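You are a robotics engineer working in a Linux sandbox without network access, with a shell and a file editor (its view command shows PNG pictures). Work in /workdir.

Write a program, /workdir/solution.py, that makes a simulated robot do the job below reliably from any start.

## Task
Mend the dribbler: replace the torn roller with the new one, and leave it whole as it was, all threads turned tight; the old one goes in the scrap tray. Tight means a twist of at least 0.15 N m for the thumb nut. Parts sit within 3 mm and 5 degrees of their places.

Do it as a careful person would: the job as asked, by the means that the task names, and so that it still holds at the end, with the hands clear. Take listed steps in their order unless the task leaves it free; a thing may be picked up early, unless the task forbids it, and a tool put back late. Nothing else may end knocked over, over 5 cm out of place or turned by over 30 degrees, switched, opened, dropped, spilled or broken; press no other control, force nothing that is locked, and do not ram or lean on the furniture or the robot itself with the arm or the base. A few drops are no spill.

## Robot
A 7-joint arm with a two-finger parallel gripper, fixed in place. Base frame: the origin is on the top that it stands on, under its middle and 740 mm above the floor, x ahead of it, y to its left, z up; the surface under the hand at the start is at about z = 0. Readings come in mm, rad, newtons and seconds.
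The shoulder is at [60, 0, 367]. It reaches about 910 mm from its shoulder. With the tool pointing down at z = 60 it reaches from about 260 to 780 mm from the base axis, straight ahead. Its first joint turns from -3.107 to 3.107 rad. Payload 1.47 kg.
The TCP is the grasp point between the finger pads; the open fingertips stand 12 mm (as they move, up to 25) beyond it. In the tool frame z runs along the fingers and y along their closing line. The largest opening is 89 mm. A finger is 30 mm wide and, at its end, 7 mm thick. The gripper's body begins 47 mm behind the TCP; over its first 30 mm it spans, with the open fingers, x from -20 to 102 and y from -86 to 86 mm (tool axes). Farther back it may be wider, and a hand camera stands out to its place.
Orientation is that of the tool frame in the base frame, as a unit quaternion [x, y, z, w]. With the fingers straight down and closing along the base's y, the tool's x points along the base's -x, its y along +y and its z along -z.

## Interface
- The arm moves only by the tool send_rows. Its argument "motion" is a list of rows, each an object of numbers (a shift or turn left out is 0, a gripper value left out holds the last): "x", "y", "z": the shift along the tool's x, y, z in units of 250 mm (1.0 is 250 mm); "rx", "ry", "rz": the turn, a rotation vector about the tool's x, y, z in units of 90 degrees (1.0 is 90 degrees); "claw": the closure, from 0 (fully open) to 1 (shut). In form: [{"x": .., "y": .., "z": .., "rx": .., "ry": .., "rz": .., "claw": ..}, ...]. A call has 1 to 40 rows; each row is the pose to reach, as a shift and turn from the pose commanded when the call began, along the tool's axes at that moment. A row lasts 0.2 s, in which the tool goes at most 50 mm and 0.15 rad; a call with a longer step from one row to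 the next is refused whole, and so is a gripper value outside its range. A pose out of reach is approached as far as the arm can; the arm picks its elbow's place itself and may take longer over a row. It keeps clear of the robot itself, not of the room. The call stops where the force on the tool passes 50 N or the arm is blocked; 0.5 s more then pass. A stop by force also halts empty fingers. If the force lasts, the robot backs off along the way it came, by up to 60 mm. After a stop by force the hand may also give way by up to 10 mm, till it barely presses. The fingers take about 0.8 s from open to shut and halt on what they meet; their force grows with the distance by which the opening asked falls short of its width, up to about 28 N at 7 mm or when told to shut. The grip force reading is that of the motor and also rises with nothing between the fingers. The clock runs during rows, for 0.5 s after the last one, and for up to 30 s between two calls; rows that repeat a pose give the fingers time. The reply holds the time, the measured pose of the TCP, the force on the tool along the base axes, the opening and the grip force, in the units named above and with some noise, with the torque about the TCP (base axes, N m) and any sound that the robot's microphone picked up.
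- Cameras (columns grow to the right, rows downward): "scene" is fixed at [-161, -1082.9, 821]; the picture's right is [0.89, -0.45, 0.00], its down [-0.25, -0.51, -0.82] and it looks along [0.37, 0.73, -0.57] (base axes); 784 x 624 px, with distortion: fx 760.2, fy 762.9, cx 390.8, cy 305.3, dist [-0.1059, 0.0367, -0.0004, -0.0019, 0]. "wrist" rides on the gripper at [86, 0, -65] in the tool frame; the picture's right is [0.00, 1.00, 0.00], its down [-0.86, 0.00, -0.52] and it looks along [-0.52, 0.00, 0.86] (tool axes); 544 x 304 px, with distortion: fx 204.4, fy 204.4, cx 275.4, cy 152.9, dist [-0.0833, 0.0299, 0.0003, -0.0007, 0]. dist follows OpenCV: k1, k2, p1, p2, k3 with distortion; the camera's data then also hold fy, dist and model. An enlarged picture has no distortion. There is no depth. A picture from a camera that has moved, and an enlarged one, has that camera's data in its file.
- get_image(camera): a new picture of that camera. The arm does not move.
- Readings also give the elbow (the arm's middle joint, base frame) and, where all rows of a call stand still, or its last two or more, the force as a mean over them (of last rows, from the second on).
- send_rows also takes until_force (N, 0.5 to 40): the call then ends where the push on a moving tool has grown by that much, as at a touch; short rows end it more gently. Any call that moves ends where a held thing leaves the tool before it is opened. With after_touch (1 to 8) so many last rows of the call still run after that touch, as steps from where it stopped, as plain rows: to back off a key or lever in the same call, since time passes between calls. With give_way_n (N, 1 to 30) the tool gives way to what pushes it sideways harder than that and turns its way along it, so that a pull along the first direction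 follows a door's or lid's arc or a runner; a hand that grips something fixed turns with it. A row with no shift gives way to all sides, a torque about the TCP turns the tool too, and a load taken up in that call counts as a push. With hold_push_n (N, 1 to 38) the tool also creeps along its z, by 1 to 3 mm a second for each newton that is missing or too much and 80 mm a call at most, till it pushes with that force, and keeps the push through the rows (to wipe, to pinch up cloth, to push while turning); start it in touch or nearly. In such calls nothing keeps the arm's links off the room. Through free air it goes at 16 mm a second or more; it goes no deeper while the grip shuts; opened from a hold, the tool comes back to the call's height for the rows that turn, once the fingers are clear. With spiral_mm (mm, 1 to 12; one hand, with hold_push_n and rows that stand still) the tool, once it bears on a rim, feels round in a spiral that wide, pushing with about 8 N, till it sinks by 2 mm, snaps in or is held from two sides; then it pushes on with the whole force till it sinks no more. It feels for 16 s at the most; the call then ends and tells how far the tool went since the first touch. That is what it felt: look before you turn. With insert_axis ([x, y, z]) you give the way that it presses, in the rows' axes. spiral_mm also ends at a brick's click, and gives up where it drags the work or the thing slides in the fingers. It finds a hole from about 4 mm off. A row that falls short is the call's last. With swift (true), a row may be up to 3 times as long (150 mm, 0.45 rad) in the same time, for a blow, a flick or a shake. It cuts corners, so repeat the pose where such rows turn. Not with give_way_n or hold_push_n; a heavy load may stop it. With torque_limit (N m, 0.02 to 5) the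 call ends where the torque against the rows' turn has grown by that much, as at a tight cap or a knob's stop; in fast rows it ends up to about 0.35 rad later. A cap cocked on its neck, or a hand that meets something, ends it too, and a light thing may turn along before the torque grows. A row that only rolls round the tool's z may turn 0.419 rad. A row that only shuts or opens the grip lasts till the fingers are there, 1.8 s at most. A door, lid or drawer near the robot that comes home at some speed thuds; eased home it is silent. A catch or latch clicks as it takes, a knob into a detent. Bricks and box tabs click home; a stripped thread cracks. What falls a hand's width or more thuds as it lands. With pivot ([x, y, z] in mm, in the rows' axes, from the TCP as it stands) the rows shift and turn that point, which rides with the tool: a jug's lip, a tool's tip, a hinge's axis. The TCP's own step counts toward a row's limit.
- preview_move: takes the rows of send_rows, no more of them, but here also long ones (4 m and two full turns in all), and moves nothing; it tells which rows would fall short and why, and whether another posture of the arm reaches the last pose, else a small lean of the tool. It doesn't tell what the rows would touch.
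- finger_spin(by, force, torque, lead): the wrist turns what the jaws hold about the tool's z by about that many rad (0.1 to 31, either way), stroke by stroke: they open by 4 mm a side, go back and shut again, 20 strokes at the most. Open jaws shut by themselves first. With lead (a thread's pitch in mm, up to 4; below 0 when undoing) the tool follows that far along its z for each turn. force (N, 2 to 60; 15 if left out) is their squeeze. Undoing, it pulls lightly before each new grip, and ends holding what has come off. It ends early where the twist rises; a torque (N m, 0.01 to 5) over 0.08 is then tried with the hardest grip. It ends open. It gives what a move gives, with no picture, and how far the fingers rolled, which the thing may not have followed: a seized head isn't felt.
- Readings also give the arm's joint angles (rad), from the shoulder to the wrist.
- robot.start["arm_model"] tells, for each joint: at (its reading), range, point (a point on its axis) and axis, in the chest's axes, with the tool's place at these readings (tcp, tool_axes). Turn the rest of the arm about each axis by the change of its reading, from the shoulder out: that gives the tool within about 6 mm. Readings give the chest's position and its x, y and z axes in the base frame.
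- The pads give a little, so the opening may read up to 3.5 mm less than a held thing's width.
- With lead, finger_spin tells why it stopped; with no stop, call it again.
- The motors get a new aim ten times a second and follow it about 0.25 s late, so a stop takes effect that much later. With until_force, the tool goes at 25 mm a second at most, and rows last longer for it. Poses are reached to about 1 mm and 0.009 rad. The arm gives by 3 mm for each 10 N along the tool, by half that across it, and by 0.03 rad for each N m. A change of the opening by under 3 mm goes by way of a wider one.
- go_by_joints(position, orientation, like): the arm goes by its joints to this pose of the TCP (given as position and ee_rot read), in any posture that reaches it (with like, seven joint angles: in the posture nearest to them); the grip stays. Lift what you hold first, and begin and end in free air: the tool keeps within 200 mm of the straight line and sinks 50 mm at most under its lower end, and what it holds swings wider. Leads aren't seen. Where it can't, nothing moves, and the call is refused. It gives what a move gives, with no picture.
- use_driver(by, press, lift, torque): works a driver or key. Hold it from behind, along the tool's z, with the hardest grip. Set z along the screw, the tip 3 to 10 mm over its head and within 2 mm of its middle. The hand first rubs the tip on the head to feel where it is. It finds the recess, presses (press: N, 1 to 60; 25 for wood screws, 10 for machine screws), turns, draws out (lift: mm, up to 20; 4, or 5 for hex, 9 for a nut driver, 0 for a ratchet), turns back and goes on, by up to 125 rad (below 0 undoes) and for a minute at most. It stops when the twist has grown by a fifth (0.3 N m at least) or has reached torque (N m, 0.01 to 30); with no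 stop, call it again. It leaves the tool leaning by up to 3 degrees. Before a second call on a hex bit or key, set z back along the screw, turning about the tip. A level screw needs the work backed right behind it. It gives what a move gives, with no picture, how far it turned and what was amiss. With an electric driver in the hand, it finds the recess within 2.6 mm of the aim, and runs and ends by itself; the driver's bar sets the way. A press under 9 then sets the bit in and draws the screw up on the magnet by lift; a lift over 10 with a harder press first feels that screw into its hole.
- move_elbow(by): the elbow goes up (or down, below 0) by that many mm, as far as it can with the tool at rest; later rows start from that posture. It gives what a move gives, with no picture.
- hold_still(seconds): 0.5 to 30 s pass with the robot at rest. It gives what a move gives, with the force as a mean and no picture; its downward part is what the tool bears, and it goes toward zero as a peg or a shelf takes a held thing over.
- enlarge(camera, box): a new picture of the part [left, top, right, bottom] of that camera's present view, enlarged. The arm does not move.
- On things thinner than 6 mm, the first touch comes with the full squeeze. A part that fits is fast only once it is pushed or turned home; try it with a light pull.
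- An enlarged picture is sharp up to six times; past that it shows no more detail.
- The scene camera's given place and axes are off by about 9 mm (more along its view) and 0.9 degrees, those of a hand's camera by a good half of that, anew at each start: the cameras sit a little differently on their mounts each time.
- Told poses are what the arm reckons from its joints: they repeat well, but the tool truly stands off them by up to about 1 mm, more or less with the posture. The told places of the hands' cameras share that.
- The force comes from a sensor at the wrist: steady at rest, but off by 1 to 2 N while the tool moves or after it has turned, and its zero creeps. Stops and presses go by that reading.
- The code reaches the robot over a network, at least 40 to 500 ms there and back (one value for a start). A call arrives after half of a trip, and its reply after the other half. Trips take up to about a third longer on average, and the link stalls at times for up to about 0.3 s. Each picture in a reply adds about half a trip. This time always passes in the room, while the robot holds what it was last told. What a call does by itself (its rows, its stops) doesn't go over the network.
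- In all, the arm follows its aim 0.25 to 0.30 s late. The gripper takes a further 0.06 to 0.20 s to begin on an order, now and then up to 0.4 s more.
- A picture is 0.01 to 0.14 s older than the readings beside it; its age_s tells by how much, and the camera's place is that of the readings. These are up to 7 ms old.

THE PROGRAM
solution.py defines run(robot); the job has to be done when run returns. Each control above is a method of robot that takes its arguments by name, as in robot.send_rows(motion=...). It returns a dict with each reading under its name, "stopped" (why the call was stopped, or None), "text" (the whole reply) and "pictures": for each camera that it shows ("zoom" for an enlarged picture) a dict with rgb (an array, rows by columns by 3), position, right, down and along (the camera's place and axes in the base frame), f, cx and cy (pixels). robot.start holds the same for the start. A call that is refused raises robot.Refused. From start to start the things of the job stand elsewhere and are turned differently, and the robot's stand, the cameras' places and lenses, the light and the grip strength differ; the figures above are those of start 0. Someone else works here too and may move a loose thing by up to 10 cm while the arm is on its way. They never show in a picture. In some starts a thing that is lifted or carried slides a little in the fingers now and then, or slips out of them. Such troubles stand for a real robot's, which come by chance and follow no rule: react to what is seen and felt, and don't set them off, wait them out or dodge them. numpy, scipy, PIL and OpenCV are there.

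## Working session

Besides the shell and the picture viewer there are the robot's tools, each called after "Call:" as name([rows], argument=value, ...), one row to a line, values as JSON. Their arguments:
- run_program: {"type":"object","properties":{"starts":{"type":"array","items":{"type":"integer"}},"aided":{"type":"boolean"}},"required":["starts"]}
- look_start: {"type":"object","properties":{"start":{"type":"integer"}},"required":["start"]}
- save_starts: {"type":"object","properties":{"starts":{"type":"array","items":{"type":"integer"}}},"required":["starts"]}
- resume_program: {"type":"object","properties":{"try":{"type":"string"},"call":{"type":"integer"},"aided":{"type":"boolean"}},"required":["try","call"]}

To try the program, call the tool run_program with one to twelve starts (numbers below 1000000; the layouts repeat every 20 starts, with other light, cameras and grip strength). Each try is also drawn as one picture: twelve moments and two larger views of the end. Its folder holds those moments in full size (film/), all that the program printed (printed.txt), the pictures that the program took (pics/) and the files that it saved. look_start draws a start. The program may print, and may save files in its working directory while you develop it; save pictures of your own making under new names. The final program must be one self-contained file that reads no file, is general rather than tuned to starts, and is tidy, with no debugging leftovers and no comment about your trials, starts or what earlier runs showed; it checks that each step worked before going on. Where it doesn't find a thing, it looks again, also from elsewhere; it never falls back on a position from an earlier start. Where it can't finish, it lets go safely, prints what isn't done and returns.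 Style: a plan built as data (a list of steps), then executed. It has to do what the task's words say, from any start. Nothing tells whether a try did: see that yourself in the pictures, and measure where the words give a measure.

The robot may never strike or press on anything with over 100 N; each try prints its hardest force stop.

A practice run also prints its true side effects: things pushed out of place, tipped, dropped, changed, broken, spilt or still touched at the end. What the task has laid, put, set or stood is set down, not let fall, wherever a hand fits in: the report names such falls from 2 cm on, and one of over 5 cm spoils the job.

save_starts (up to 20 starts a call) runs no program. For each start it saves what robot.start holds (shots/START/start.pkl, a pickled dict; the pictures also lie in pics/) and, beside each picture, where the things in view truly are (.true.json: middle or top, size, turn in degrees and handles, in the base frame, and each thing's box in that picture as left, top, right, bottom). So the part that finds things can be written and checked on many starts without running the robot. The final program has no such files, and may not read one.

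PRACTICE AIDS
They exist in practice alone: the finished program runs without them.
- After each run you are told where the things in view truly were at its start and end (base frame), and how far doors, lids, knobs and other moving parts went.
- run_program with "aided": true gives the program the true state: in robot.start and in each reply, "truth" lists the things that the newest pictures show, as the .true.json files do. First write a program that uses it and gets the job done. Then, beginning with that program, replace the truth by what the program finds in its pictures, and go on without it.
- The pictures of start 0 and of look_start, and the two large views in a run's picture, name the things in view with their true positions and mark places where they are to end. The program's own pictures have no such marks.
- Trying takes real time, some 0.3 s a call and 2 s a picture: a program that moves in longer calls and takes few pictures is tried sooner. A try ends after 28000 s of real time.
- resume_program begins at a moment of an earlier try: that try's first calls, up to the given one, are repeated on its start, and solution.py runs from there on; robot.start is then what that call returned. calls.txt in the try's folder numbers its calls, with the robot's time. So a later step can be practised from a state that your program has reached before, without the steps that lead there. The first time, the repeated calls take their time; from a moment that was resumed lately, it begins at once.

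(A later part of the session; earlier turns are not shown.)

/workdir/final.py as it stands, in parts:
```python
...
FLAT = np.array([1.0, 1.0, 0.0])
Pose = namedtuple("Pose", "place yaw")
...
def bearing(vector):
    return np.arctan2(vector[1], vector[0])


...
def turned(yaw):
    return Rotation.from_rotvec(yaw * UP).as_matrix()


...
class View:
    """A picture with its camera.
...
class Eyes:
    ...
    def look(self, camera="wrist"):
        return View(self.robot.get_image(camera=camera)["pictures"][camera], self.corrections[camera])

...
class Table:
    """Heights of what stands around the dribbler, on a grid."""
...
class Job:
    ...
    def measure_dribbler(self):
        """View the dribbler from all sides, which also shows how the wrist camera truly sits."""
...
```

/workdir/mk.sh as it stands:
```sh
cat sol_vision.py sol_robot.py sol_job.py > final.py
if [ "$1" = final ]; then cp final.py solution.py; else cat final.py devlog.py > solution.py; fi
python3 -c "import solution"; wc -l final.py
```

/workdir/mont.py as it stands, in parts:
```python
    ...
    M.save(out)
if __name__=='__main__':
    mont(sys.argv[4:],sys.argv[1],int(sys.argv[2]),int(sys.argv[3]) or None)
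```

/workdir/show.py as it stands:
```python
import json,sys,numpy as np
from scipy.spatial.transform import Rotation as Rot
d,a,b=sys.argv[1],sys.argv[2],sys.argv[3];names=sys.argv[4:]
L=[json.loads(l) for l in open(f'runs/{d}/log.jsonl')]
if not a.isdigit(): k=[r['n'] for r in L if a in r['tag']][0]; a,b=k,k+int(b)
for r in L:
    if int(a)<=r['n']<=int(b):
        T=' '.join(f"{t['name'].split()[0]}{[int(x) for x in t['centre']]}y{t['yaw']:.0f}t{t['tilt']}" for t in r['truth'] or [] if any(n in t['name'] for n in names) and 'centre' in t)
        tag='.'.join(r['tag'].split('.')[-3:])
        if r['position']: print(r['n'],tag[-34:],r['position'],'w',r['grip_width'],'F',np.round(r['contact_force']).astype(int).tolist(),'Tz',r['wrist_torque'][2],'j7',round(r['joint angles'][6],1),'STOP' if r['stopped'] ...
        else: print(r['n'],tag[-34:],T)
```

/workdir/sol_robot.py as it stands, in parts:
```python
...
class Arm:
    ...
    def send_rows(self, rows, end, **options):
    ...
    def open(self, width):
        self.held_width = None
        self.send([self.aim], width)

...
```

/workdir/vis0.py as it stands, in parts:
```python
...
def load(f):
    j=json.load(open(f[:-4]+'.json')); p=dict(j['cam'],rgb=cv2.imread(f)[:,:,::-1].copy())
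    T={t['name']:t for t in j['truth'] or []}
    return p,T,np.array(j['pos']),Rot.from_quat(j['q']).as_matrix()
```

View /tmp/m.png

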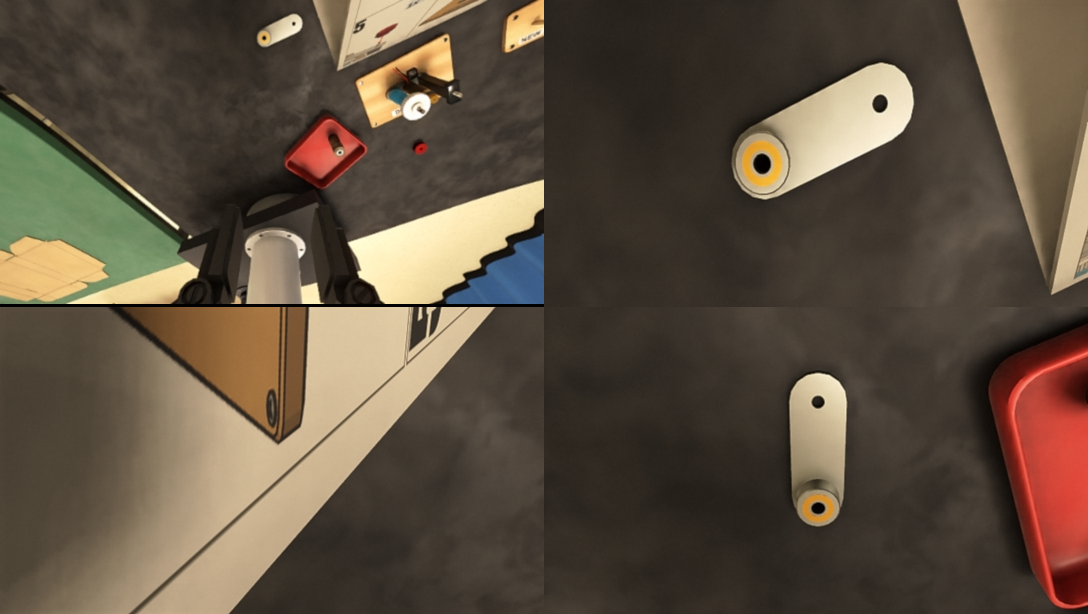

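```bash
cd /workdir; grep -n '"stopped": "' runs/015_start200/log.jsonl | python3 -c "
import sys,json
for l in sys.stdin:
    r=json.loads(l.split(':',1)[1])
    if 'asked' not in r['stopped']: print(r['n'],r['tag'],r['stopped'][:150])"; python3 show.py 015_start200 fit.bring.take 0 side >/dev/null; python3 - <<'E'
import json
L=[json.loads(l) for l in open('/workdir/runs/015_start200/log.jsonl')]
print([r['n'] for r in L if r['tag']=='fit.open'])
E
python3 show.py 015_start200 184 216 side | cut -c1-170
```

```text
199 fit.lower_on_pin.seek_bore stopped in row 3: the force on the tool passed its limit at 50 N (the readings are from after the stop); the commanded pose is now the measured one
[167, 183]
184 fit.to_height [270.4, -275.4, 154.7] w 53.2 F [1, -1, 0] Tz 0.01 j7 0.6  side[137, -387, 8]y-90t0 
185 take.approach.travel [138.2, -383.7, 152.2] w 41.2 F [0, 0, -1] Tz -0.01 j7 0.2  side[137, -387, 8]y-90t0 
186 approach.sight.zoom side[137, -387, 8]y-90t0
187 bring.take.approach [138.5, -381.0, 54.6] w 41.2 F [0, -1, 0] Tz 0.01 j7 0.0  side[137, -387, 8]y-90t0 
188 approach.sight.zoom side[137, -387, 8]y-90t0
189 bring.take.approach [138.3, -380.7, 54.8] w 41.2 F [0, -1, 0] Tz 0.0 j7 0.0  side[137, -387, 8]y-90t0 
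190 take.feel_to.to_height [137.7, -380.3, 24.6] w 41.2 F [0, 3, 4] Tz 0.03 j7 -0.0  side[137, -387, 8]y-90t0 
191 bring.take.grip [139.5, -380.9, 26.0] w 24.8 F [2, 1, 6] Tz 0.02 j7 0.0  side[139, -387, 8]y-90t0 
192 take.sight.zoom side[139, -387, 8]y-90t0
193 take.lift.to_height [138.3, -383.4, 152.8] w 24.8 F [0, 0, 0] Tz -0.01 j7 0.2  side[138, -389, 131]y-91t3 
194 fit.bring.travel [271.5, -294.6, 154.6] w 24.8 F [0, 0, 0] Tz 0.0 j7 0.6  side[271, -301, 133]y-90t3 
195 bring.check_hold.rest [271.1, -295.0, 154.6] w 24.8 F [0, 0, 0] Tz -0.01 j7 0.6  side[271, -301, 133]y-90t3 
196 check_hold.sight.zoom side[271, -301, 133]y-90t3
197 fit.lower_on_pin.to_height [271.0, -294.3, 141.1] w 24.8 F [0, 1, 0] Tz -0.01 j7 0.6  side[271, -301, 120]y-90t3 
198 lower_on_pin.feel_to.to_height [271.0, -295.0, 132.7] w 24.8 F [0, 0, 1] Tz 0.01 j7 0.6 STOP side[271, -301, 111]y-90t2 
199 fit.lower_on_pin.seek_bore [269.4, -292.6, 122.0] w 20.4 F [0, 0, 2] Tz -0.02 j7 0.6 STOP side[270, -299, 99]y-89t2 
200 recover.open [269.2, -292.2, 121.5] w 32.0 F [0, 0, 0] Tz 0.01 j7 0.6  side[270, -299, 98]y-89t1 
201 recover.to_height [269.2, -292.0, 154.1] w 32.0 F [0, 0, -1] Tz 0.01 j7 0.6  side[270, -299, 98]y-89t1 
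202 take.approach.travel [270.0, -310.3, 154.1] w 41.2 F [0, 0, 0] Tz 0.01 j7 0.6  side[270, -299, 98]y-89t1 
203 approach.sight.zoom side[270, -299, 98]y-89t1
204 search.view_from_above.travel [269.8, -293.0, 299.1] w 41.2 F [0, 0, 0] Tz 0.01 j7 0.1  side[270, -299, 98]y-89t1 
205 search.view_from_above.look side[270, -299, 98]y-89t1
206 part_in.sight.zoom side[270, -299, 98]y-89t1
207 part_in.sight.zoom side[270, -299, 98]y-89t1
208 part_in.sight.zoom side[270, -299, 98]y-89t1
209 part_in.sight.zoom side[270, -299, 98]y-89t1
210 part_in.sight.zoom side[270, -299, 98]y-89t1
211 part_in.sight.zoom side[270, -299, 98]y-89t1
212 part_in.sight.zoom side[270, -299, 98]y-89t1
213 part_in.sight.zoom side[270, -299, 98]y-89t1
214 approach.search.look side[270, -299, 98]y-89t1
215 part_in.sight.zoom side[270, -299, 98]y-89t1
216 take.approach.travel [300.6, -228.5, 154.9] w 41.2 F [0, 0, 0] Tz 0.01 j7 0.8  side[270, -299, 98]y-89t1 
```

```bash
cd /workdir; python3 show.py 015_start202 110 128 side | cut -c1-170;  python3 show.py 015_start202 202 222 side | cut -c1-170
```

```text
110 take.feel_to.to_height [230.7, -406.8, 116.5] w 40.8 F [0, 0, 0] Tz 0.01 j7 0.3  side[230, -401, 98]y90t1 
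111 park.take.grip [230.7, -406.9, 116.5] w 24.8 F [0, 0, 0] Tz 0.02 j7 0.3  side[231, -401, 98]y90t1 
112 take.lift.to_height [230.9, -407.1, 133.9] w 24.8 F [0, 0, -1] Tz -0.02 j7 0.3  side[231, -401, 115]y90t1 
113 take.lift.to_height [230.2, -406.8, 155.1] w 24.8 F [0, 0, 0] Tz 0.0 j7 0.3  side[230, -401, 137]y90t1 
114 park.set_down.travel [363.3, -319.1, 155.8] w 24.8 F [0, 0, 0] Tz -0.01 j7 0.7  side[363, -313, 137]y90t1 
115 park.set_down.to_height [362.7, -318.6, 60.1] w 24.8 F [0, 0, 0] Tz 0.0 j7 0.7  side[363, -313, 41]y90t1 
116 set_down.feel_to.to_height [363.1, -319.4, 29.6] w 0.0 F [0, 0, 0] Tz -0.01 j7 0.7 STOP side[365, -346, 7]y93t0 
117 recover.open [363.2, -319.6, 30.0] w 32.0 F [0, 0, 1] Tz -0.02 j7 0.7  side[352, -346, 7]y93t0 
118 recover.to_height [362.2, -318.8, 154.7] w 32.0 F [0, 0, 0] Tz -0.01 j7 0.7  side[351, -346, 8]y93t0 
119 take.approach.travel [363.0, -336.9, 154.6] w 40.8 F [0, 0, 0] Tz -0.01 j7 0.7  side[351, -346, 8]y93t0 
120 approach.sight.zoom side[351, -346, 8]y93t0
121 search.view_from_above.travel [363.2, -319.4, 299.7] w 40.8 F [0, 1, 0] Tz -0.02 j7 0.0  side[351, -346, 8]y93t0 
122 search.view_from_above.look side[351, -346, 8]y93t0
123 part_in.sight.zoom side[351, -346, 8]y93t0
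124 take.approach.travel [351.7, -351.8, 155.3] w 40.8 F [0, 0, 0] Tz -0.02 j7 0.6  side[351, -346, 8]y93t0 
125 approach.sight.zoom side[351, -346, 8]y93t0
126 park.take.approach [352.2, -351.2, 56.5] w 40.8 F [0, 0, 0] Tz -0.02 j7 0.6  side[351, -346, 8]y93t0 
127 approach.sight.zoom side[351, -346, 8]y93t0
128 park.take.approach [352.4, -351.3, 56.8] w 40.8 F [0, 0, 0] Tz -0.01 j7 0.6  side[351, -346, 8]y93t0 
202 approach.sight.zoom side[362, -314, 8]y90t0
203 bring.take.approach [363.3, -320.1, 56.7] w 41.2 F [0, 0, 0] Tz 0.0 j7 0.5  side[362, -314, 8]y90t0 
204 approach.sight.zoom side[362, -314, 8]y90t0
205 bring.take.approach [363.1, -319.8, 56.8] w 41.2 F [0, 0, 0] Tz -0.01 j7 0.5  side[362, -314, 8]y90t0 
206 take.feel_to.to_height [363.0, -319.4, 25.4] w 41.2 F [0, 0, 0] Tz -0.01 j7 0.4  side[362, -314, 8]y90t0 
207 bring.take.grip [363.0, -319.3, 25.6] w 24.8 F [0, 0, 0] Tz -0.01 j7 0.4  side[363, -314, 8]y90t0 
208 take.sight.zoom side[363, -314, 8]y90t0
209 take.lift.to_height [362.5, -319.1, 155.8] w 0.0 F [0, 0, 0] Tz 0.01 j7 0.6  side[393, -321, 8]y100t0 
210 recover.open [362.9, -319.4, 155.8] w 32.0 F [0, 0, 0] Tz 0.0 j7 0.6  side[393, -321, 8]y100t0 
211 take.approach.travel [363.3, -337.6, 154.9] w 40.8 F [0, 0, 0] Tz 0.0 j7 0.6  side[393, -321, 8]y100t0 
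212 approach.sight.zoom side[393, -321, 8]y100t0
213 search.view_from_above.travel [363.0, -318.2, 300.5] w 40.8 F [0, 1, 0] Tz -0.01 j7 0.0  side[393, -321, 8]y100t0 
214 search.view_from_above.look side[393, -321, 8]y100t0
215 part_in.sight.zoom side[393, -321, 8]y100t0
216 take.approach.travel [394.4, -326.9, 154.3] w 40.8 F [0, 1, 0] Tz 0.02 j7 0.5  side[393, -321, 8]y100t0 
217 approach.sight.zoom side[393, -321, 8]y100t0
218 bring.take.approach [394.9, -326.8, 57.5] w 40.8 F [0, 0, 0] Tz 0.0 j7 0.4  side[393, -321, 8]y100t0 
219 approach.sight.zoom side[393, -321, 8]y100t0
220 bring.take.approach [395.4, -326.5, 57.0] w 40.8 F [0, 0, 0] Tz -0.01 j7 0.4  side[393, -321, 8]y100t0 
221 take.feel_to.to_height [395.7, -326.0, 25.6] w 40.8 F [0, 0, 0] Tz -0.01 j7 0.3  side[393, -321, 8]y100t0 
222 bring.take.grip [395.5, -326.0, 25.6] w 25.2 F [0, 0, 0] Tz -0.02 j7 0.3  side[394, -320, 8]y99t0 
```

```bash
cd /workdir; cat > joints.py <<'E'
import json,sys,numpy as np
from scipy.spatial.transform import Rotation as Rot
d,a,b=sys.argv[1],int(sys.argv[2]),int(sys.argv[3])
for l in open(f'runs/{d}/log.jsonl'):
    r=json.loads(l)
    if a<=r['n']<=b and r['position']:
        R=Rot.from_quat(r['ee_rot']).as_matrix()
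        print(r['n'],r['tag'][-30:],r['position'],'tilt %.1f'%np.degrees(np.arccos(-R[2,2].clip(-1,1))),np.round(r['joint angles'],2).tolist(),(r['stopped'] or '')[:60])
E
python3 joints.py 015_start200 100 128; python3 joints.py 015_start200 184 194;  python3 - <<'E'
import pickle,numpy as np
s=pickle.load(open('/workdir/shots/0/start.pkl','rb')); m=s['arm_model']
print(np.round(m['range'],2).tolist()); print(np.round(m['point']).tolist())
E
```

```text
100 unscrew.lift.to_height [269.3, -322.8, 159.8] tilt 0.2 [-1.19, 0.04, 0.19, 2.56, -0.01, 0.55, -2.34] 
101 park.set_down.travel [136.2, -300.1, 159.0] tilt 0.2 [-1.49, -0.19, 0.18, 2.81, 0.08, 0.52, -0.16] 
102 park.set_down.travel [130.5, -298.9, 159.1] tilt 0.1 [-1.51, -0.2, 0.19, 2.82, 0.08, 0.52, -0.05] 
103 park.set_down.to_height [130.1, -299.0, 64.2] tilt 0.1 [-1.48, 0.22, 0.09, 2.81, -0.16, 0.12, 0.12] 
104 ark.set_down.feel_to.to_height [130.4, -300.3, 30.0] tilt 0.1 [-1.39, 0.38, 0.0, 2.77, -0.2, -0.0, 0.15] stopped in row 11: the force on the tool changed by as much 
105 park.set_down.open [130.0, -299.1, 29.8] tilt 0.1 [-1.39, 0.38, -0.0, 2.77, -0.2, -0.01, 0.15] 
106 park.set_down.to_height [130.2, -299.3, 65.5] tilt 0.2 [-1.48, 0.21, 0.1, 2.81, -0.16, 0.12, 0.12] 
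108 park.take.travel.to_height [130.1, -298.9, 155.1] tilt 0.2 [-1.52, -0.19, 0.19, 2.82, 0.08, 0.5, -0.05] 
109 park.take.travel [269.6, -293.3, 154.8] tilt 0.2 [-1.36, -0.02, 0.41, 2.64, 0.01, 0.52, 0.62] 
110 park.take.to_height [269.5, -293.4, 137.8] tilt 0.2 [-1.36, 0.04, 0.4, 2.64, -0.04, 0.46, 0.66] 
111 park.take.feel_to.to_height [269.1, -293.3, 116.2] tilt 0.3 [-1.34, 0.12, 0.37, 2.64, -0.13, 0.39, 0.72] 
112 park.take.grip [269.2, -293.4, 116.2] tilt 0.2 [-1.34, 0.12, 0.37, 2.64, -0.13, 0.39, 0.72] 
113 park.take.lift.to_height [269.4, -293.5, 133.1] tilt 0.2 [-1.35, 0.06, 0.39, 2.64, -0.06, 0.44, 0.67] 
114 park.take.lift.to_height [270.1, -292.2, 155.0] tilt 0.2 [-1.34, -0.02, 0.39, 2.64, 0.01, 0.52, 0.62] 
115 park.set_down.travel [138.4, -380.8, 155.2] tilt 0.2 [-1.52, 0.06, 0.15, 2.54, -0.03, 0.54, 0.23] 
116 park.set_down.to_height [137.8, -381.6, 59.9] tilt 0.2 [-1.54, 0.38, 0.13, 2.52, -0.22, 0.25, 0.37] 
117 ark.set_down.feel_to.to_height [136.8, -382.3, 26.2] tilt 0.2 [-1.49, 0.5, 0.08, 2.49, -0.25, 0.16, 0.4] stopped in row 11: the force on the tool changed by as much 
118 park.set_down.open [137.3, -381.3, 26.0] tilt 0.2 [-1.49, 0.5, 0.07, 2.49, -0.25, 0.16, 0.4] 
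119 park.set_down.to_height [137.6, -380.8, 65.0] tilt 0.2 [-1.54, 0.36, 0.13, 2.53, -0.2, 0.26, 0.36] 
121 park.take.travel.to_height [137.6, -380.8, 154.9] tilt 0.2 [-1.59, 0.06, 0.22, 2.54, -0.02, 0.54, 0.22] 
122 park.take.travel [270.1, -274.4, 155.7] tilt 0.0 [-1.32, -0.07, 0.41, 2.69, 0.05, 0.52, 0.62] 
123 park.take.to_height [270.0, -275.0, 121.9] tilt 0.2 [-1.33, 0.06, 0.4, 2.7, -0.06, 0.39, 0.7] 
124 park.take.feel_to.to_height [269.9, -275.0, 102.2] tilt 0.2 [-1.4, 0.15, 0.44, 2.69, -0.19, 0.32, 0.8] 
125 park.take.grip [270.0, -275.1, 102.2] tilt 0.2 [-1.4, 0.15, 0.44, 2.69, -0.19, 0.32, 0.8] 
126 park.take.lift.to_height [270.2, -274.9, 134.1] tilt 0.1 [-1.41, 0.01, 0.49, 2.7, -0.01, 0.43, 0.67] 
127 park.take.lift.to_height [270.2, -275.0, 155.4] tilt 0.2 [-1.4, -0.07, 0.49, 2.69, 0.07, 0.52, 0.61] 
128 park.set_down.travel [54.9, -331.0, 155.5] tilt 0.2 [-1.64, -0.11, 0.05, 2.74, 0.01, 0.51, -0.01] 
184 fit.to_height [270.4, -275.4, 154.7] tilt 1.8 [-0.89, -0.04, -0.03, 2.66, 0.03, 0.55, 0.62] 
185 fit.bring.take.approach.travel [138.2, -383.7, 152.2] tilt 1.7 [-1.1, 0.1, -0.26, 2.5, 0.05, 0.58, 0.18] 
187 fit.bring.take.approach [138.5, -381.0, 54.6] tilt 1.8 [-1.16, 0.41, -0.17, 2.49, 0.24, 0.29, 0.04] 
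189 fit.bring.take.approach [138.3, -380.7, 54.8] tilt 1.7 [-1.16, 0.4, -0.17, 2.49, 0.24, 0.29, 0.04] 
190 t.bring.take.feel_to.to_height [137.7, -380.3, 24.6] tilt 1.7 [-1.21, 0.51, -0.11, 2.47, 0.28, 0.21, -0.0] 
191 fit.bring.take.grip [139.5, -380.9, 26.0] tilt 1.5 [-1.2, 0.5, -0.11, 2.47, 0.28, 0.21, 0.0] 
193 fit.bring.take.lift.to_height [138.3, -383.4, 152.8] tilt 1.9 [-1.09, 0.09, -0.27, 2.5, 0.04, 0.58, 0.18] 
194 fit.bring.travel [271.5, -294.6, 154.6] tilt 1.8 [-0.86, 0.0, -0.1, 2.61, 0.02, 0.56, 0.6] 
[[-3.05, 3.05], [-2.02, 2.06], [-3.05, 3.05], [-0.05, 3.16], [-3.05, 3.05], [-1.66, 3.11], [-3.05, 3.05]]
[[60.0, 0.0, 0.0], [60.0, 0.0, 0.0], [61.0, -11.0, 293.0], [64.0, -64.0, 291.0], [82.0, -392.0, 168.0], [82.0, -392.0, 168.0], [86.0, -468.0, 71.0]]
```

```bash
cd /workdir; python3 joints.py 015_start204 132 152
```

```text
132 park.set_down.to_height [387.5, -42.0, 63.4] tilt 0.0 [-0.52, 0.28, 0.29, 2.71, -0.45, 0.18, 0.33] 
134 scrap.take.travel.to_height [388.0, -41.4, 155.1] tilt 0.2 [-0.68, -0.13, 0.58, 2.74, 0.14, 0.51, -0.11] 
135 scrap.take.travel [324.9, 170.0, 154.4] tilt 0.2 [-0.27, -0.24, 0.91, 2.79, 0.37, 0.53, 0.3] 
136 scrap.take.to_height [324.9, 170.0, 108.9] tilt 0.2 [-0.46, 0.05, 0.99, 2.8, -0.16, 0.31, 0.68] 
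137 scrap.take.feel_to.to_height [325.0, 170.1, 79.5] tilt 0.2 [-0.24, 0.23, 0.67, 2.76, -0.62, 0.25, 1.01] 
138 scrap.take.grip [324.9, 170.0, 79.7] tilt 0.2 [-0.24, 0.22, 0.67, 2.76, -0.62, 0.25, 1.01] 
139 scrap.take.lift.to_height [325.0, 170.5, 167.2] tilt 0.2 [-0.31, -0.32, 0.96, 2.77, 0.46, 0.61, 0.23] 
140 scrap.take.lift.to_height [325.3, 170.0, 188.5] tilt 0.2 [-0.26, -0.4, 0.9, 2.75, 0.48, 0.71, 0.2] 
141 .search.view_from_above.travel [237.3, 190.1, 300.0] tilt 0.2 [0.18, -0.88, 0.55, 2.72, 0.44, 1.24, -0.41] 
143 scrap.set_down.travel [219.5, 166.7, 188.7] tilt 0.1 [0.26, -0.77, 0.7, 3.0, 0.62, 0.88, -0.44] 
144 scrap.set_down.to_height [219.2, 166.2, 98.1] tilt 0.1 [0.3, -0.17, 0.67, 3.07, 0.46, 0.23, -0.3] 
145 rap.set_down.feel_to.to_height [219.0, 166.3, 84.9] tilt 0.1 [0.21, -0.07, 0.71, 3.07, 0.33, 0.13, -0.21] stopped in row 5: the arm was blocked (arm near the robot's 
146 recover.to_height [218.7, 166.8, 189.2] tilt 0.1 [0.4, -0.72, 0.52, 3.02, 0.46, 0.83, -0.32] 
147 .search.view_from_above.travel [239.4, 187.9, 299.8] tilt 0.3 [0.31, -0.82, 0.44, 2.73, 0.33, 1.2, -0.31] 
149 scrap.set_down.travel [219.1, 166.7, 190.1] tilt 0.1 [0.4, -0.72, 0.52, 3.02, 0.46, 0.83, -0.33] 
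150 scrap.set_down.to_height [218.8, 165.9, 98.4] tilt 0.1 [0.3, -0.17, 0.66, 3.07, 0.46, 0.23, -0.3] 
151 rap.set_down.feel_to.to_height [219.2, 166.1, 85.8] tilt 0.1 [0.22, -0.07, 0.71, 3.07, 0.34, 0.14, -0.22] stopped in row 5: the arm was blocked (arm near the robot's 
152 recover.to_height [218.7, 166.7, 189.6] tilt 0.1 [0.4, -0.72, 0.52, 3.02, 0.46, 0.83, -0.32] 
```

```bash
cd /workdir; python3 joints.py 015_start200 174 184; python3 show.py 015_start200 174 184 drive | cut -c1-170;  sed -n 178,184p runs/015_start200/calls.txt | cut -c1-300; grep -c seek_bore runs/01[345]*/log.jsonl | grep -v ':0'
```

```text
174 t.bring.take.feel_to.to_height [54.3, -329.5, 24.9] tilt 1.7 [-1.45, 0.43, -0.07, 2.66, 0.29, 0.08, -0.22] 
175 fit.bring.take.grip [54.1, -329.8, 25.6] tilt 1.6 [-1.45, 0.43, -0.07, 2.67, 0.29, 0.08, -0.22] 
177 fit.bring.take.lift.to_height [55.2, -333.3, 155.1] tilt 1.6 [-1.24, -0.09, -0.35, 2.71, -0.07, 0.55, 0.05] 
178 fit.bring.travel [270.0, -276.8, 155.7] tilt 1.9 [-0.91, -0.04, -0.02, 2.66, 0.03, 0.56, 0.62] 
179 fit.bring.check_hold.rest [270.5, -275.8, 155.6] tilt 1.9 [-0.91, -0.04, -0.01, 2.66, 0.03, 0.56, 0.62] 
181 fit.lower_on_pin.to_height [270.4, -275.1, 136.5] tilt 2.0 [-0.91, 0.02, -0.02, 2.67, 0.04, 0.48, 0.62] 
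182 lower_on_pin.feel_to.to_height [270.4, -274.3, 102.6] tilt 2.0 [-0.9, 0.14, -0.02, 2.67, 0.05, 0.36, 0.61] stopped in row 10: the force on the tool changed by as much 
183 fit.open [270.4, -274.4, 102.5] tilt 2.0 [-0.9, 0.14, -0.02, 2.67, 0.05, 0.36, 0.61] 
184 fit.to_height [270.4, -275.4, 154.7] tilt 1.8 [-0.89, -0.04, -0.03, 2.66, 0.03, 0.55, 0.62] 
174 take.feel_to.to_height [54.3, -329.5, 24.9] w 52.8 F [0, 0, 0] Tz 0.01 j7 -0.2  drive[54, -331, 7]y-90t0 
175 bring.take.grip [54.1, -329.8, 25.6] w 37.2 F [0, 0, 0] Tz 0.0 j7 -0.2  drive[54, -331, 7]y-90t0 
176 take.sight.zoom drive[54, -331, 7]y-90t0
177 take.lift.to_height [55.2, -333.3, 155.1] w 37.2 F [0, 0, 0] Tz 0.01 j7 0.1  drive[55, -335, 136]y-90t0 
178 fit.bring.travel [270.0, -276.8, 155.7] w 37.2 F [0, 0, 0] Tz 0.01 j7 0.6  drive[270, -278, 137]y-90t0 
179 bring.check_hold.rest [270.5, -275.8, 155.6] w 37.2 F [0, 0, -1] Tz 0.0 j7 0.6  drive[271, -277, 137]y-90t0 
180 check_hold.sight.zoom drive[271, -277, 137]y-90t0
181 fit.lower_on_pin.to_height [270.4, -275.1, 136.5] w 37.2 F [0, 0, 0] Tz 0.02 j7 0.6  drive[270, -276, 117]y-90t0 
182 lower_on_pin.feel_to.to_height [270.4, -274.3, 102.6] w 37.2 F [0, 0, 0] Tz -0.01 j7 0.6 STOP drive[270, -275, 83]y-90t0 
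183 fit.open [270.4, -274.4, 102.5] w 53.2 F [0, 0, 0] Tz -0.02 j7 0.6  drive[270, -275, 84]y-90t0 
184 fit.to_height [270.4, -275.4, 154.7] w 53.2 F [1, -1, 0] Tz 0.01 j7 0.6  drive[270, -275, 84]y-90t0 
178 289.9 s send_rows
179 291.6 s send_rows
180 291.8 s enlarge
181 292.8 s send_rows
182 295.7 s send_rows
183 297.0 s send_rows
184 298.1 s send_rows
runs/014_start101/log.jsonl:2
runs/014_start103/log.jsonl:6
runs/014_start106/log.jsonl:4
runs/014_start108/log.jsonl:2
runs/014_start111/log.jsonl:4
runs/014_start112/log.jsonl:2
runs/014_start138/log.jsonl:2
runs/014_start147/log.jsonl:2
runs/015_start108/log.jsonl:2
runs/015_start117/log.jsonl:4
runs/015_start200/log.jsonl:3
runs/015_start207/log.jsonl:2
runs/015_start209/log.jsonl:4
runs/015_start210/log.jsonl:2
runs/015_start214/log.jsonl:4
runs/015_start219/log.jsonl:4
```

```bash
cd /workdir; python3 show.py 015_start219 100 135 thumb | cut -c1-170
```

```text
100 unscrew.lift.to_height [457.7, 217.0, 159.4] w 24.0 F [0, 0, 0] Tz -0.01 j7 -2.3  thumb[458, 217, 137]y75t1 
101 park.set_down.travel [390.2, 315.0, 159.2] w 0.0 F [-1, 1, 0] Tz -0.08 j7 -0.4 STOP thumb[391, 144, 8]y-11t180 ['heard: thud']
102 recover.open [390.8, 313.9, 159.4] w 32.1 F [0, 0, 0] Tz -0.08 j7 -0.4  thumb[391, 144, 8]y-11t180 
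103 take.approach.travel [390.9, 313.7, 155.2] w 39.9 F [0, 0, 0] Tz -0.09 j7 0.1  thumb[391, 144, 8]y-11t180 
104 approach.sight.zoom thumb[391, 144, 8]y-11t180
105 search.view_from_above.travel [390.4, 313.7, 300.3] w 39.9 F [-1, 0, 0] Tz -0.09 j7 -0.0  thumb[391, 144, 8]y-11t180 
106 search.view_from_above.look thumb[391, 144, 8]y-11t180
107 part_in.sight.zoom thumb[391, 144, 8]y-11t180
108 take.approach.travel [393.0, 146.6, 155.2] w 39.9 F [0, 0, 0] Tz -0.1 j7 0.3  thumb[391, 144, 8]y-11t180 
109 approach.sight.zoom thumb[391, 144, 8]y-11t180
110 park.take.approach [393.8, 142.8, 58.4] w 39.9 F [0, 0, 0] Tz -0.11 j7 0.3  thumb[391, 144, 8]y-11t180 
111 approach.sight.zoom thumb[391, 144, 8]y-11t180
112 view_from_above.travel.to_height [392.6, 142.3, 155.9] w 39.9 F [0, 0, 0] Tz -0.1 j7 0.3  thumb[391, 144, 8]y-11t180 
113 search.view_from_above.travel [392.9, 147.4, 300.4] w 39.9 F [0, 0, 0] Tz -0.11 j7 -0.0  thumb[391, 144, 8]y-11t180 
114 search.view_from_above.look thumb[391, 144, 8]y-11t180
115 part_in.sight.zoom thumb[391, 144, 8]y-11t180
116 take.approach.travel [392.0, 143.4, 156.1] w 39.9 F [0, 0, 0] Tz -0.11 j7 0.2  thumb[391, 144, 8]y-11t180 
117 approach.sight.zoom thumb[391, 144, 8]y-11t180
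118 park.take.approach [393.5, 142.8, 58.4] w 39.9 F [-1, 0, 0] Tz -0.1 j7 0.2  thumb[391, 144, 8]y-11t180 
119 approach.sight.zoom thumb[391, 144, 8]y-11t180
120 view_from_above.travel.to_height [392.9, 142.8, 155.0] w 39.9 F [0, 0, -1] Tz -0.11 j7 0.1  thumb[391, 144, 8]y-11t180 
121 search.view_from_above.travel [391.6, 143.5, 300.1] w 39.9 F [0, 0, 0] Tz -0.1 j7 -0.0  thumb[391, 144, 8]y-11t180 
122 search.view_from_above.look thumb[391, 144, 8]y-11t180
123 part_in.sight.zoom thumb[391, 144, 8]y-11t180
124 take.approach.travel [392.1, 143.5, 155.4] w 39.9 F [0, 0, 0] Tz -0.1 j7 0.2  thumb[391, 144, 8]y-11t180 
125 approach.sight.zoom thumb[391, 144, 8]y-11t180
126 park.take.approach [393.6, 142.9, 58.8] w 39.9 F [0, 0, 0] Tz -0.1 j7 0.2  thumb[391, 144, 8]y-11t180 
127 approach.sight.zoom thumb[391, 144, 8]y-11t180
128 view_from_above.travel.to_height [393.2, 143.1, 155.8] w 39.9 F [0, 0, 0] Tz -0.11 j7 0.1  thumb[391, 144, 8]y-11t180 
129 search.view_from_above.travel [392.3, 143.6, 301.0] w 39.9 F [-1, 0, 0] Tz -0.1 j7 -0.0  thumb[391, 144, 8]y-11t180 
130 search.view_from_above.look thumb[391, 144, 8]y-11t180
131 part_in.sight.zoom thumb[391, 144, 8]y-11t180
132 recover.open [392.3, 143.5, 300.5] w 51.9 F [-1, 0, 0] Tz -0.09 j7 -0.0  thumb[391, 144, 8]y-11t180 
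133 take.approach.travel [392.4, 143.6, 155.6] w 39.9 F [0, 0, 0] Tz -0.09 j7 0.2  thumb[391, 144, 8]y-11t180 
134 approach.sight.zoom thumb[391, 144, 8]y-11t180
135 park.take.approach [393.4, 142.7, 58.3] w 39.9 F [0, 0, 0] Tz -0.09 j7 0.2  thumb[391, 144, 8]y-11t180 
```

```bash
cd /workdir; python3 joints.py 015_start200 158 170; python3 show.py 015_start200 158 168 new | cut -c1-170; python3 - <<'E'
import json,glob,numpy as np
from scipy.spatial.transform import Rotation as Rot
for d in sorted(glob.glob('/workdir/runs/01[45]*')):
    L=[json.loads(l) for l in open(d+'/log.jsonl')]
    out=[]
    for i,r in enumerate(L):
        if r['tag'].endswith('seek_bore'):
            tl=lambda r: np.degrees(np.arccos(-Rot.from_quat(r['ee_rot']).as_matrix()[2,2].clip(-1,1)))
            nx=[q for q in L[i:] if q['tag'].endswith('open')][0]
            out.append(f"{r['n']}:{r['tag'].split('.')[0][:5]} z{L[i-1]['position'][2]:.1f}>{r['position'][2]:.1f} dxy{np.round(np.subtract(r['position'],L[i-1]['position'])[:2],1).tolist()} tilt{tl(r):.1f}>{tl(nx):.1f}")
    if out: print(d[-12:],' | '.join(out))
E
```

```text
159 fit.bring.take.lift.to_height [286.3, -411.0, 189.3] tilt 0.2 [-1.1, 0.2, 0.03, 2.23, -0.01, 0.71, 0.31] 
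160 fit.bring.travel [269.9, -275.0, 188.7] tilt 0.3 [-0.99, -0.17, 0.08, 2.67, 0.02, 0.64, 0.65] 
161 fit.bring.check_hold.rest [270.0, -275.2, 188.7] tilt 0.1 [-0.99, -0.17, 0.08, 2.67, 0.02, 0.64, 0.65] 
163 fit.lower_on_pin.to_height [270.3, -275.3, 169.8] tilt 0.3 [-0.99, -0.11, 0.08, 2.68, 0.01, 0.57, 0.65] 
164 lower_on_pin.feel_to.to_height [270.1, -275.0, 159.5] tilt 0.1 [-0.99, -0.08, 0.07, 2.69, 0.0, 0.53, 0.66] stopped in row 5: the force on the tool changed by as much a
165 fit.lower_on_pin.seek_bore [270.0, -274.0, 79.8] tilt 1.4 [-0.96, 0.21, 0.03, 2.71, -0.07, 0.2, 0.72] 
166 in.seek_bore.feel_to.to_height [269.8, -274.1, 79.8] tilt 0.2 [-0.98, 0.22, 0.05, 2.69, -0.04, 0.23, 0.69] stopped in row 2: the force on the tool changed by as much a
167 fit.open [270.0, -274.6, 80.0] tilt 0.6 [-0.99, 0.22, 0.06, 2.68, -0.03, 0.25, 0.68] 
168 fit.to_height [270.8, -275.9, 154.8] tilt 1.7 [-1.0, -0.04, 0.07, 2.66, 0.03, 0.55, 0.64] 
169 fit.bring.take.approach.travel [54.3, -333.8, 154.9] tilt 1.7 [-1.27, -0.09, -0.32, 2.7, -0.06, 0.55, 0.04] 
158 take.sight.zoom new[286, -412, 28]y-154t0
159 take.lift.to_height [286.3, -411.0, 189.3] w 20.0 F [0, 0, 0] Tz -0.01 j7 0.3  new[287, -412, 158]y-154t0 
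160 fit.bring.travel [269.9, -275.0, 188.7] w 20.0 F [0, 0, 0] Tz 0.0 j7 0.6  new[270, -276, 158]y-166t0 
161 bring.check_hold.rest [270.0, -275.2, 188.7] w 20.0 F [0, 0, 0] Tz 0.0 j7 0.6  new[270, -276, 158]y-166t0 
162 check_hold.sight.zoom new[270, -276, 158]y-166t0
163 fit.lower_on_pin.to_height [270.3, -275.3, 169.8] w 20.0 F [0, 0, 0] Tz 0.0 j7 0.7  new[270, -276, 139]y-166t0 
164 lower_on_pin.feel_to.to_height [270.1, -275.0, 159.5] w 20.0 F [0, 0, 0] Tz -0.01 j7 0.7 STOP new[270, -276, 129]y-166t2 
165 fit.lower_on_pin.seek_bore [270.0, -274.0, 79.8] w 20.0 F [0, 0, 0] Tz 0.0 j7 0.7  new[270, -275, 49]y-166t0 
166 seek_bore.feel_to.to_height [269.8, -274.1, 79.8] w 20.0 F [0, 1, 2] Tz 0.0 j7 0.7 STOP new[270, -275, 49]y-166t0 
167 fit.open [270.0, -274.6, 80.0] w 36.0 F [0, 0, 1] Tz 0.0 j7 0.7  new[270, -275, 49]y-166t0 
168 fit.to_height [270.8, -275.9, 154.8] w 36.0 F [0, 0, 0] Tz -0.01 j7 0.6  new[270, -275, 49]y-166t0 
014_start101 195:fit z129.5>116.3 dxy[-0.7, 0.0] tilt0.2>0.3
014_start103 163:fit z160.0>80.5 dxy[-0.2, 0.2] tilt0.4>0.4 | 205:fit z128.4>102.5 dxy[-1.0, 2.7] tilt0.3>0.3 | 239:start z131.8>127.7 dxy[0.0, -1.5] tilt0.1>0.5
014_start106 163:fit z159.2>79.9 dxy[-1.5, 0.7] tilt0.6>0.1 | 181:fit z125.9>101.9 dxy[-0.5, -0.1] tilt0.9>0.5
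014_start108 169:fit z160.1>80.4 dxy[-0.4, 1.4] tilt0.8>0.2
014_start111 163:fit z158.7>79.6 dxy[-0.3, 0.0] tilt0.0>0.0 | 181:fit z127.2>101.7 dxy[-1.2, 2.1] tilt0.2>0.2
014_start112 163:fit z96.2>80.0 dxy[-0.9, -0.5] tilt0.4>0.5
014_start138 211:start z133.0>129.5 dxy[-1.2, 0.5] tilt0.9>1.2
014_start147 163:fit z160.0>80.1 dxy[-1.1, 0.5] tilt1.2>0.2
015_start108 165:fit z159.6>79.8 dxy[0.0, 0.2] tilt0.1>0.2
015_start117 185:fit z160.0>80.9 dxy[-0.4, 1.6] tilt1.2>0.3 | 219:fit z129.1>115.3 dxy[-1.8, 2.1] tilt1.0>0.8
015_start200 165:fit z159.5>79.8 dxy[-0.1, 1.0] tilt1.4>0.6 | 199:fit z132.7>122.0 dxy[-1.6, 2.4] tilt1.4>1.4
015_start207 165:fit z159.3>80.1 dxy[-0.8, 0.1] tilt0.1>0.3
015_start209 200:fit z159.6>80.5 dxy[-1.3, 0.5] tilt1.4>0.4 | 218:fit z127.8>102.3 dxy[-2.4, 0.3] tilt0.9>0.3
015_start210 165:fit z160.6>81.0 dxy[-0.2, 1.7] tilt1.3>0.5
015_start214 165:fit z158.9>79.4 dxy[0.2, -0.1] tilt0.2>0.4 | 215:start z132.5>129.0 dxy[-0.8, -0.9] tilt0.7>0.3
015_start219 229:fit z161.6>81.8 dxy[-1.6, 0.0] tilt1.2>0.1 | 247:fit z126.1>101.7 dxy[-1.0, -1.3] tilt0.0>0.1
```

```bash
cd /workdir; cat > solution.py <<'E'
import numpy as np
from scipy.spatial.transform import Rotation as Rot
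def run(robot):
    def show(r,t=False):
        R=Rot.from_quat(r['ee_rot']).as_matrix()
        print(r['position'],np.round(np.degrees(R[:2,2]),2),r['contact_force'],np.round(r['joint angles'],2).tolist(), r['text'][:700] if t else r['stopped'])
    show(robot.start)
    show(robot.send_rows(motion=[{}]*3,hold_push_n=8,spiral_mm=4),True)
    show(robot.send_rows(motion=[{}]*3))
    show(robot.send_rows(motion=[{'claw':0.6}]))
    r=robot.send_rows(motion=[{'z':-0.15},{'z':-0.3}]); show(r)
    show(robot.send_rows(motion=[{}]*3))
    r=robot.go_by_joints(position=[270,-275,155],orientation=r['ee_rot'],like=r['joint angles']); show(r,True)
    show(robot.move_elbow(by=100),True)
E
```

```text
(no output)
```

Call:
resume_program(try="015_start200", call=164)

```text
start 200: the program ran to its end; ended at 280 s after 7 calls; force stops 0; side effects: none; picture: runs/016_start200/film.png
truly, at the start (base frame, mm): new roller middle [286.0, -412.0, 28.0], turned -154.0 degrees; drive gear middle [270.0, -275.0, 84.0], turned -90.0 degrees; side plate middle [270.0, -299.0, 98.0], turned -90.0 degrees; thumb nut middle [270.0, -323.0, 104.0], turned -90.0 degrees; torn roller middle [270.0, -275.0, 49.0], turned -90.0 degrees; scrap tray top [276.0, -35.0, 4.0], turned -102.0 degrees
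truly, at the end (base frame, mm): new roller middle [270.0, -275.0, 49.0], turned -166.0 degrees; drive gear middle [54.0, -331.0, 7.0], turned -90.0 degrees; side plate middle [137.0, -387.0, 8.0], turned -90.0 degrees; thumb nut middle [130.0, -299.0, 8.0], turned -32.0 degrees; torn roller middle [308.0, -38.0, 32.0], turned -8.0 degrees; scrap tray top [275.0, -35.0, 4.0], turned -102.0 degrees; leaflet middle [505.0, -308.0, 133.0], turned -92.0 degrees; scrap tray middle [275.0, -35.0, 15.0], turned -102.0 degrees
[270.2, -275.0, 159.4] [-0.08 -0.08] [0.2, 0.4, -0.1] [-0.99, -0.08, 0.07, 2.69, 0.0, 0.53, 0.66] stopped in row 5: the force on the tool changed by as much as was asked; the commanded pose now lies on the row's line, as far along as the tool got
[269.8, -274.2, 79.9] [ 0.56 -1.54] [0.7, 0.3, 0.3] [-0.96, 0.21, 0.03, 2.71, -0.07, 0.19, 0.72] time: 272.7
position: [269.8, -274.2, 79.9]
ee_rot: [-0.703, 0.711, -0.013, -0.006]
contact_force: [0.7, 0.3, 0.3]
mean force: [0.21, 0.65, 0.75]
wrist_torque: [-0.02, 0.03, 0.0]
grip_width: 20.0
gripper_force: 28.0
joint angles: [-0.958, 0.213, 0.03, 2.712, -0.072, 0.192, 0.724]
elbow: [126.0, -91.9, 642.1]
joints allow a turn about the tool's z of: [3.316, -4.538]
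the tool went since the first touch: [-0.4, 0.5, -42.9]
chest position: [0.1, 0.0, 367.0]
chest axes: [[1.0, 0.0, 0.0], [0.0, 1.0, 0.0], [0.0, 0.0, 1.0]]
[269.8, -274.2, 79.9] [ 0.56 -1.54] [0.5, 0.1, 0.3] [-0.96, 0.21, 0.03, 2.71, -0.07, 0.19, 0.72] None
[269.8, -274.2, 79.8] [ 0.56 -1.54] [0.2, -0.1, 0.1] [-0.96, 0.21, 0.03, 2.71, -0.07, 0.19, 0.72] None
[268.5, -271.7, 154.9] [ 0.64 -1.62] [-0.1, 0.2, -0.2] [-0.96, -0.08, 0.05, 2.73, -0.01, 0.47, 0.68] None
[268.7, -271.9, 154.8] [ 0.56 -1.54] [0.0, 0.1, 0.1] [-0.96, -0.08, 0.05, 2.72, -0.01, 0.47, 0.68] None
[269.7, -275.2, 154.6] [ 0.56 -1.38] [0.2, 0.8, 0.3] [-0.96, -0.07, 0.04, 2.71, -0.01, 0.47, 0.68] time: 278.6
position: [269.7, -275.2, 154.6]
ee_rot: [-0.703, 0.711, -0.012, -0.005]
contact_force: [0.2, 0.8, 0.3]
wrist_torque: [-0.12, 0.03, 0.0]
grip_width: 36.0
gripper_force: 0.2
joint angles: [-0.962, -0.072, 0.045, 2.714, -0.01, 0.473, 0.675]
elbow: [80.0, -24.1, 663.0]
chest position: [0.1, 0.0, 367.0]
chest axes: [[1.0, 0.0, 0.0], [0.0, 1.0, 0.0], [0.0, 0.0, 1.0]]
[269.6, -275.0, 154.6] [ 0.56 -1.54] [0.4, 0.9, 0.5] [-0.96, -0.07, 0.04, 2.71, -0.01, 0.47, 0.68] time: 279.6
position: [269.6, -275.0, 154.6]
ee_rot: [-0.703, 0.711, -0.013, -0.006]
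contact_force: [0.4, 0.9, 0.5]
wrist_torque: [-0.12, 0.07, -0.01]
grip_width: 36.0
gripper_force: 0.0
joint angles: [-0.962, -0.072, 0.045, 2.714, -0.01, 0.473, 0.675]
elbow: [80.0, -24.1, 663.0]
out of reach, approached as far as the arm can: row 1
chest position: [0.1, 0.0, 367.0]
chest axes: [[1.0, 0.0, 0.0], [0.0, 1.0, 0.0], [0.0, 0.0, 1.0]]
```

```bash
cd /workdir; sh mk.sh >/dev/null; cat vis0.py | head -30; cat > mapchk.py <<'E'
import glob,json,sys,numpy as np,cv2
from final import *
from vis0 import load
def table_of(d):
    L=[json.loads(l) for l in open(d+'/log.jsonl')]
    fix=np.array(json.load(open(sorted(glob.glob(d+'/p*survey*.json'))[0]))['fix'])
    fs=sorted(glob.glob(d+'/p*measure_dribbler.look.png'))
    fs=fs[:2] if '015' in d or int(d.split('/')[-1][:3])>15 else fs[-2:]
    views=[View(load(f)[0],fix) for f in fs]
    T={t['name']:t for r in L[:40] for t in r['truth'] or [] if 'centre' in t}
    a,b=np.array(T['drive gear']['centre'],float),np.array(T['thumb nut']['centre'],float)
    dr=Pose(a*FLAT,bearing(b-a))
    return Table(views,dr),T,dr
if __name__=='__main__':
    ims=[]
    for d in sorted(glob.glob(sys.argv[1])):
        t,T,dr=table_of(d); lf=T['leaflet']
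        if not ims: print(lf)
        im=cv2.applyColorMap((t.fixed*0.9).astype(np.uint8),cv2.COLORMAP_JET); im[~t.seen]//=2
        c=np.array(lf['centre'],float); R=turned(np.radians(lf['yaw'])); h=np.array(lf['size'])/2
        P=np.array([c+R@[sx*h[0],sy*h[1],0] for sx,sy in((1,1),(1,-1),(-1,-1),(-1,1))])
        q=((P-t.points[0,0])[:,:2]/t.CELL)[:,::-1]
        cv2.polylines(im,[q.round().astype(np.int32)],True,(255,255,255)); cv2.putText(im,d[-3:],(2,12),0,.4,(255,255,255))
        ims.append(im)
    while len(ims)%4: ims.append(0*ims[0])
    cv2.imwrite('/tmp/m.png',np.vstack([np.hstack(ims[i:i+4]) for i in range(0,len(ims),4)]))
E
python3 mapchk.py 'runs/015*'
```

```text
import numpy as np, cv2, json, glob
from scipy.spatial.transform import Rotation as Rot
Z=np.array([0,0,1.])
class View:
    def __init__(s,pic,fix=np.zeros(6)):
        s.pic=pic; s.rgb=pic['rgb']
        ax=np.array([pic['right'],pic['down'],pic['along']],float)
        s.position=np.array(pic['position'],float)+fix[:3]@ax
        s.axes=Rot.from_rotvec(fix[3:]).as_matrix()@ax
        s.f=np.array([pic['f'],pic.get('fy',pic['f'])]); s.c=np.array([pic['cx'],pic['cy']])
        s.dist=np.array(pic.get('dist',np.zeros(5)),float)
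    def project(s,P):
        d=(np.asarray(P,float)-s.position)@s.axes.T
        z=np.maximum(d[...,2],1e-3); x=np.clip(d[...,0]/z,-3,3); y=np.clip(d[...,1]/z,-3,3)
        k1,k2,p1,p2,k3=s.dist; r=x*x+y*y; k=1+r*(k1+r*(k2+r*k3))
        return np.stack([x*k+2*p1*x*y+p2*(r+2*x*x),y*k+p1*(r+2*y*y)+2*p2*x*y],-1)*s.f+s.c
    def plane(s,C,half,res,img=None):
        g=np.arange(-half,half+res/2,res); X,Y=np.meshgrid(g,g)
        uv=s.project(np.stack([X,Y,0*X],-1)+C).astype(np.float32)
        return cv2.remap(s.rgb if img is None else img,uv[...,0],uv[...,1],cv2.INTER_LINEAR)
def load(f):
    j=json.load(open(f[:-4]+'.json')); p=dict(j['cam'],rgb=cv2.imread(f)[:,:,::-1].copy())
    T={t['name']:t for t in j['truth'] or []}
    return p,T,np.array(j['pos']),Rot.from_quat(j['q']).as_matrix()
{'name': 'leaflet', 'centre': [451.0, -329.0, 133.0], 'size': [420.0, 193.0, 265.0], 'yaw': -103.0, 'tilt': 0, 'foot_top_z': [0.0, 265.0]}
```

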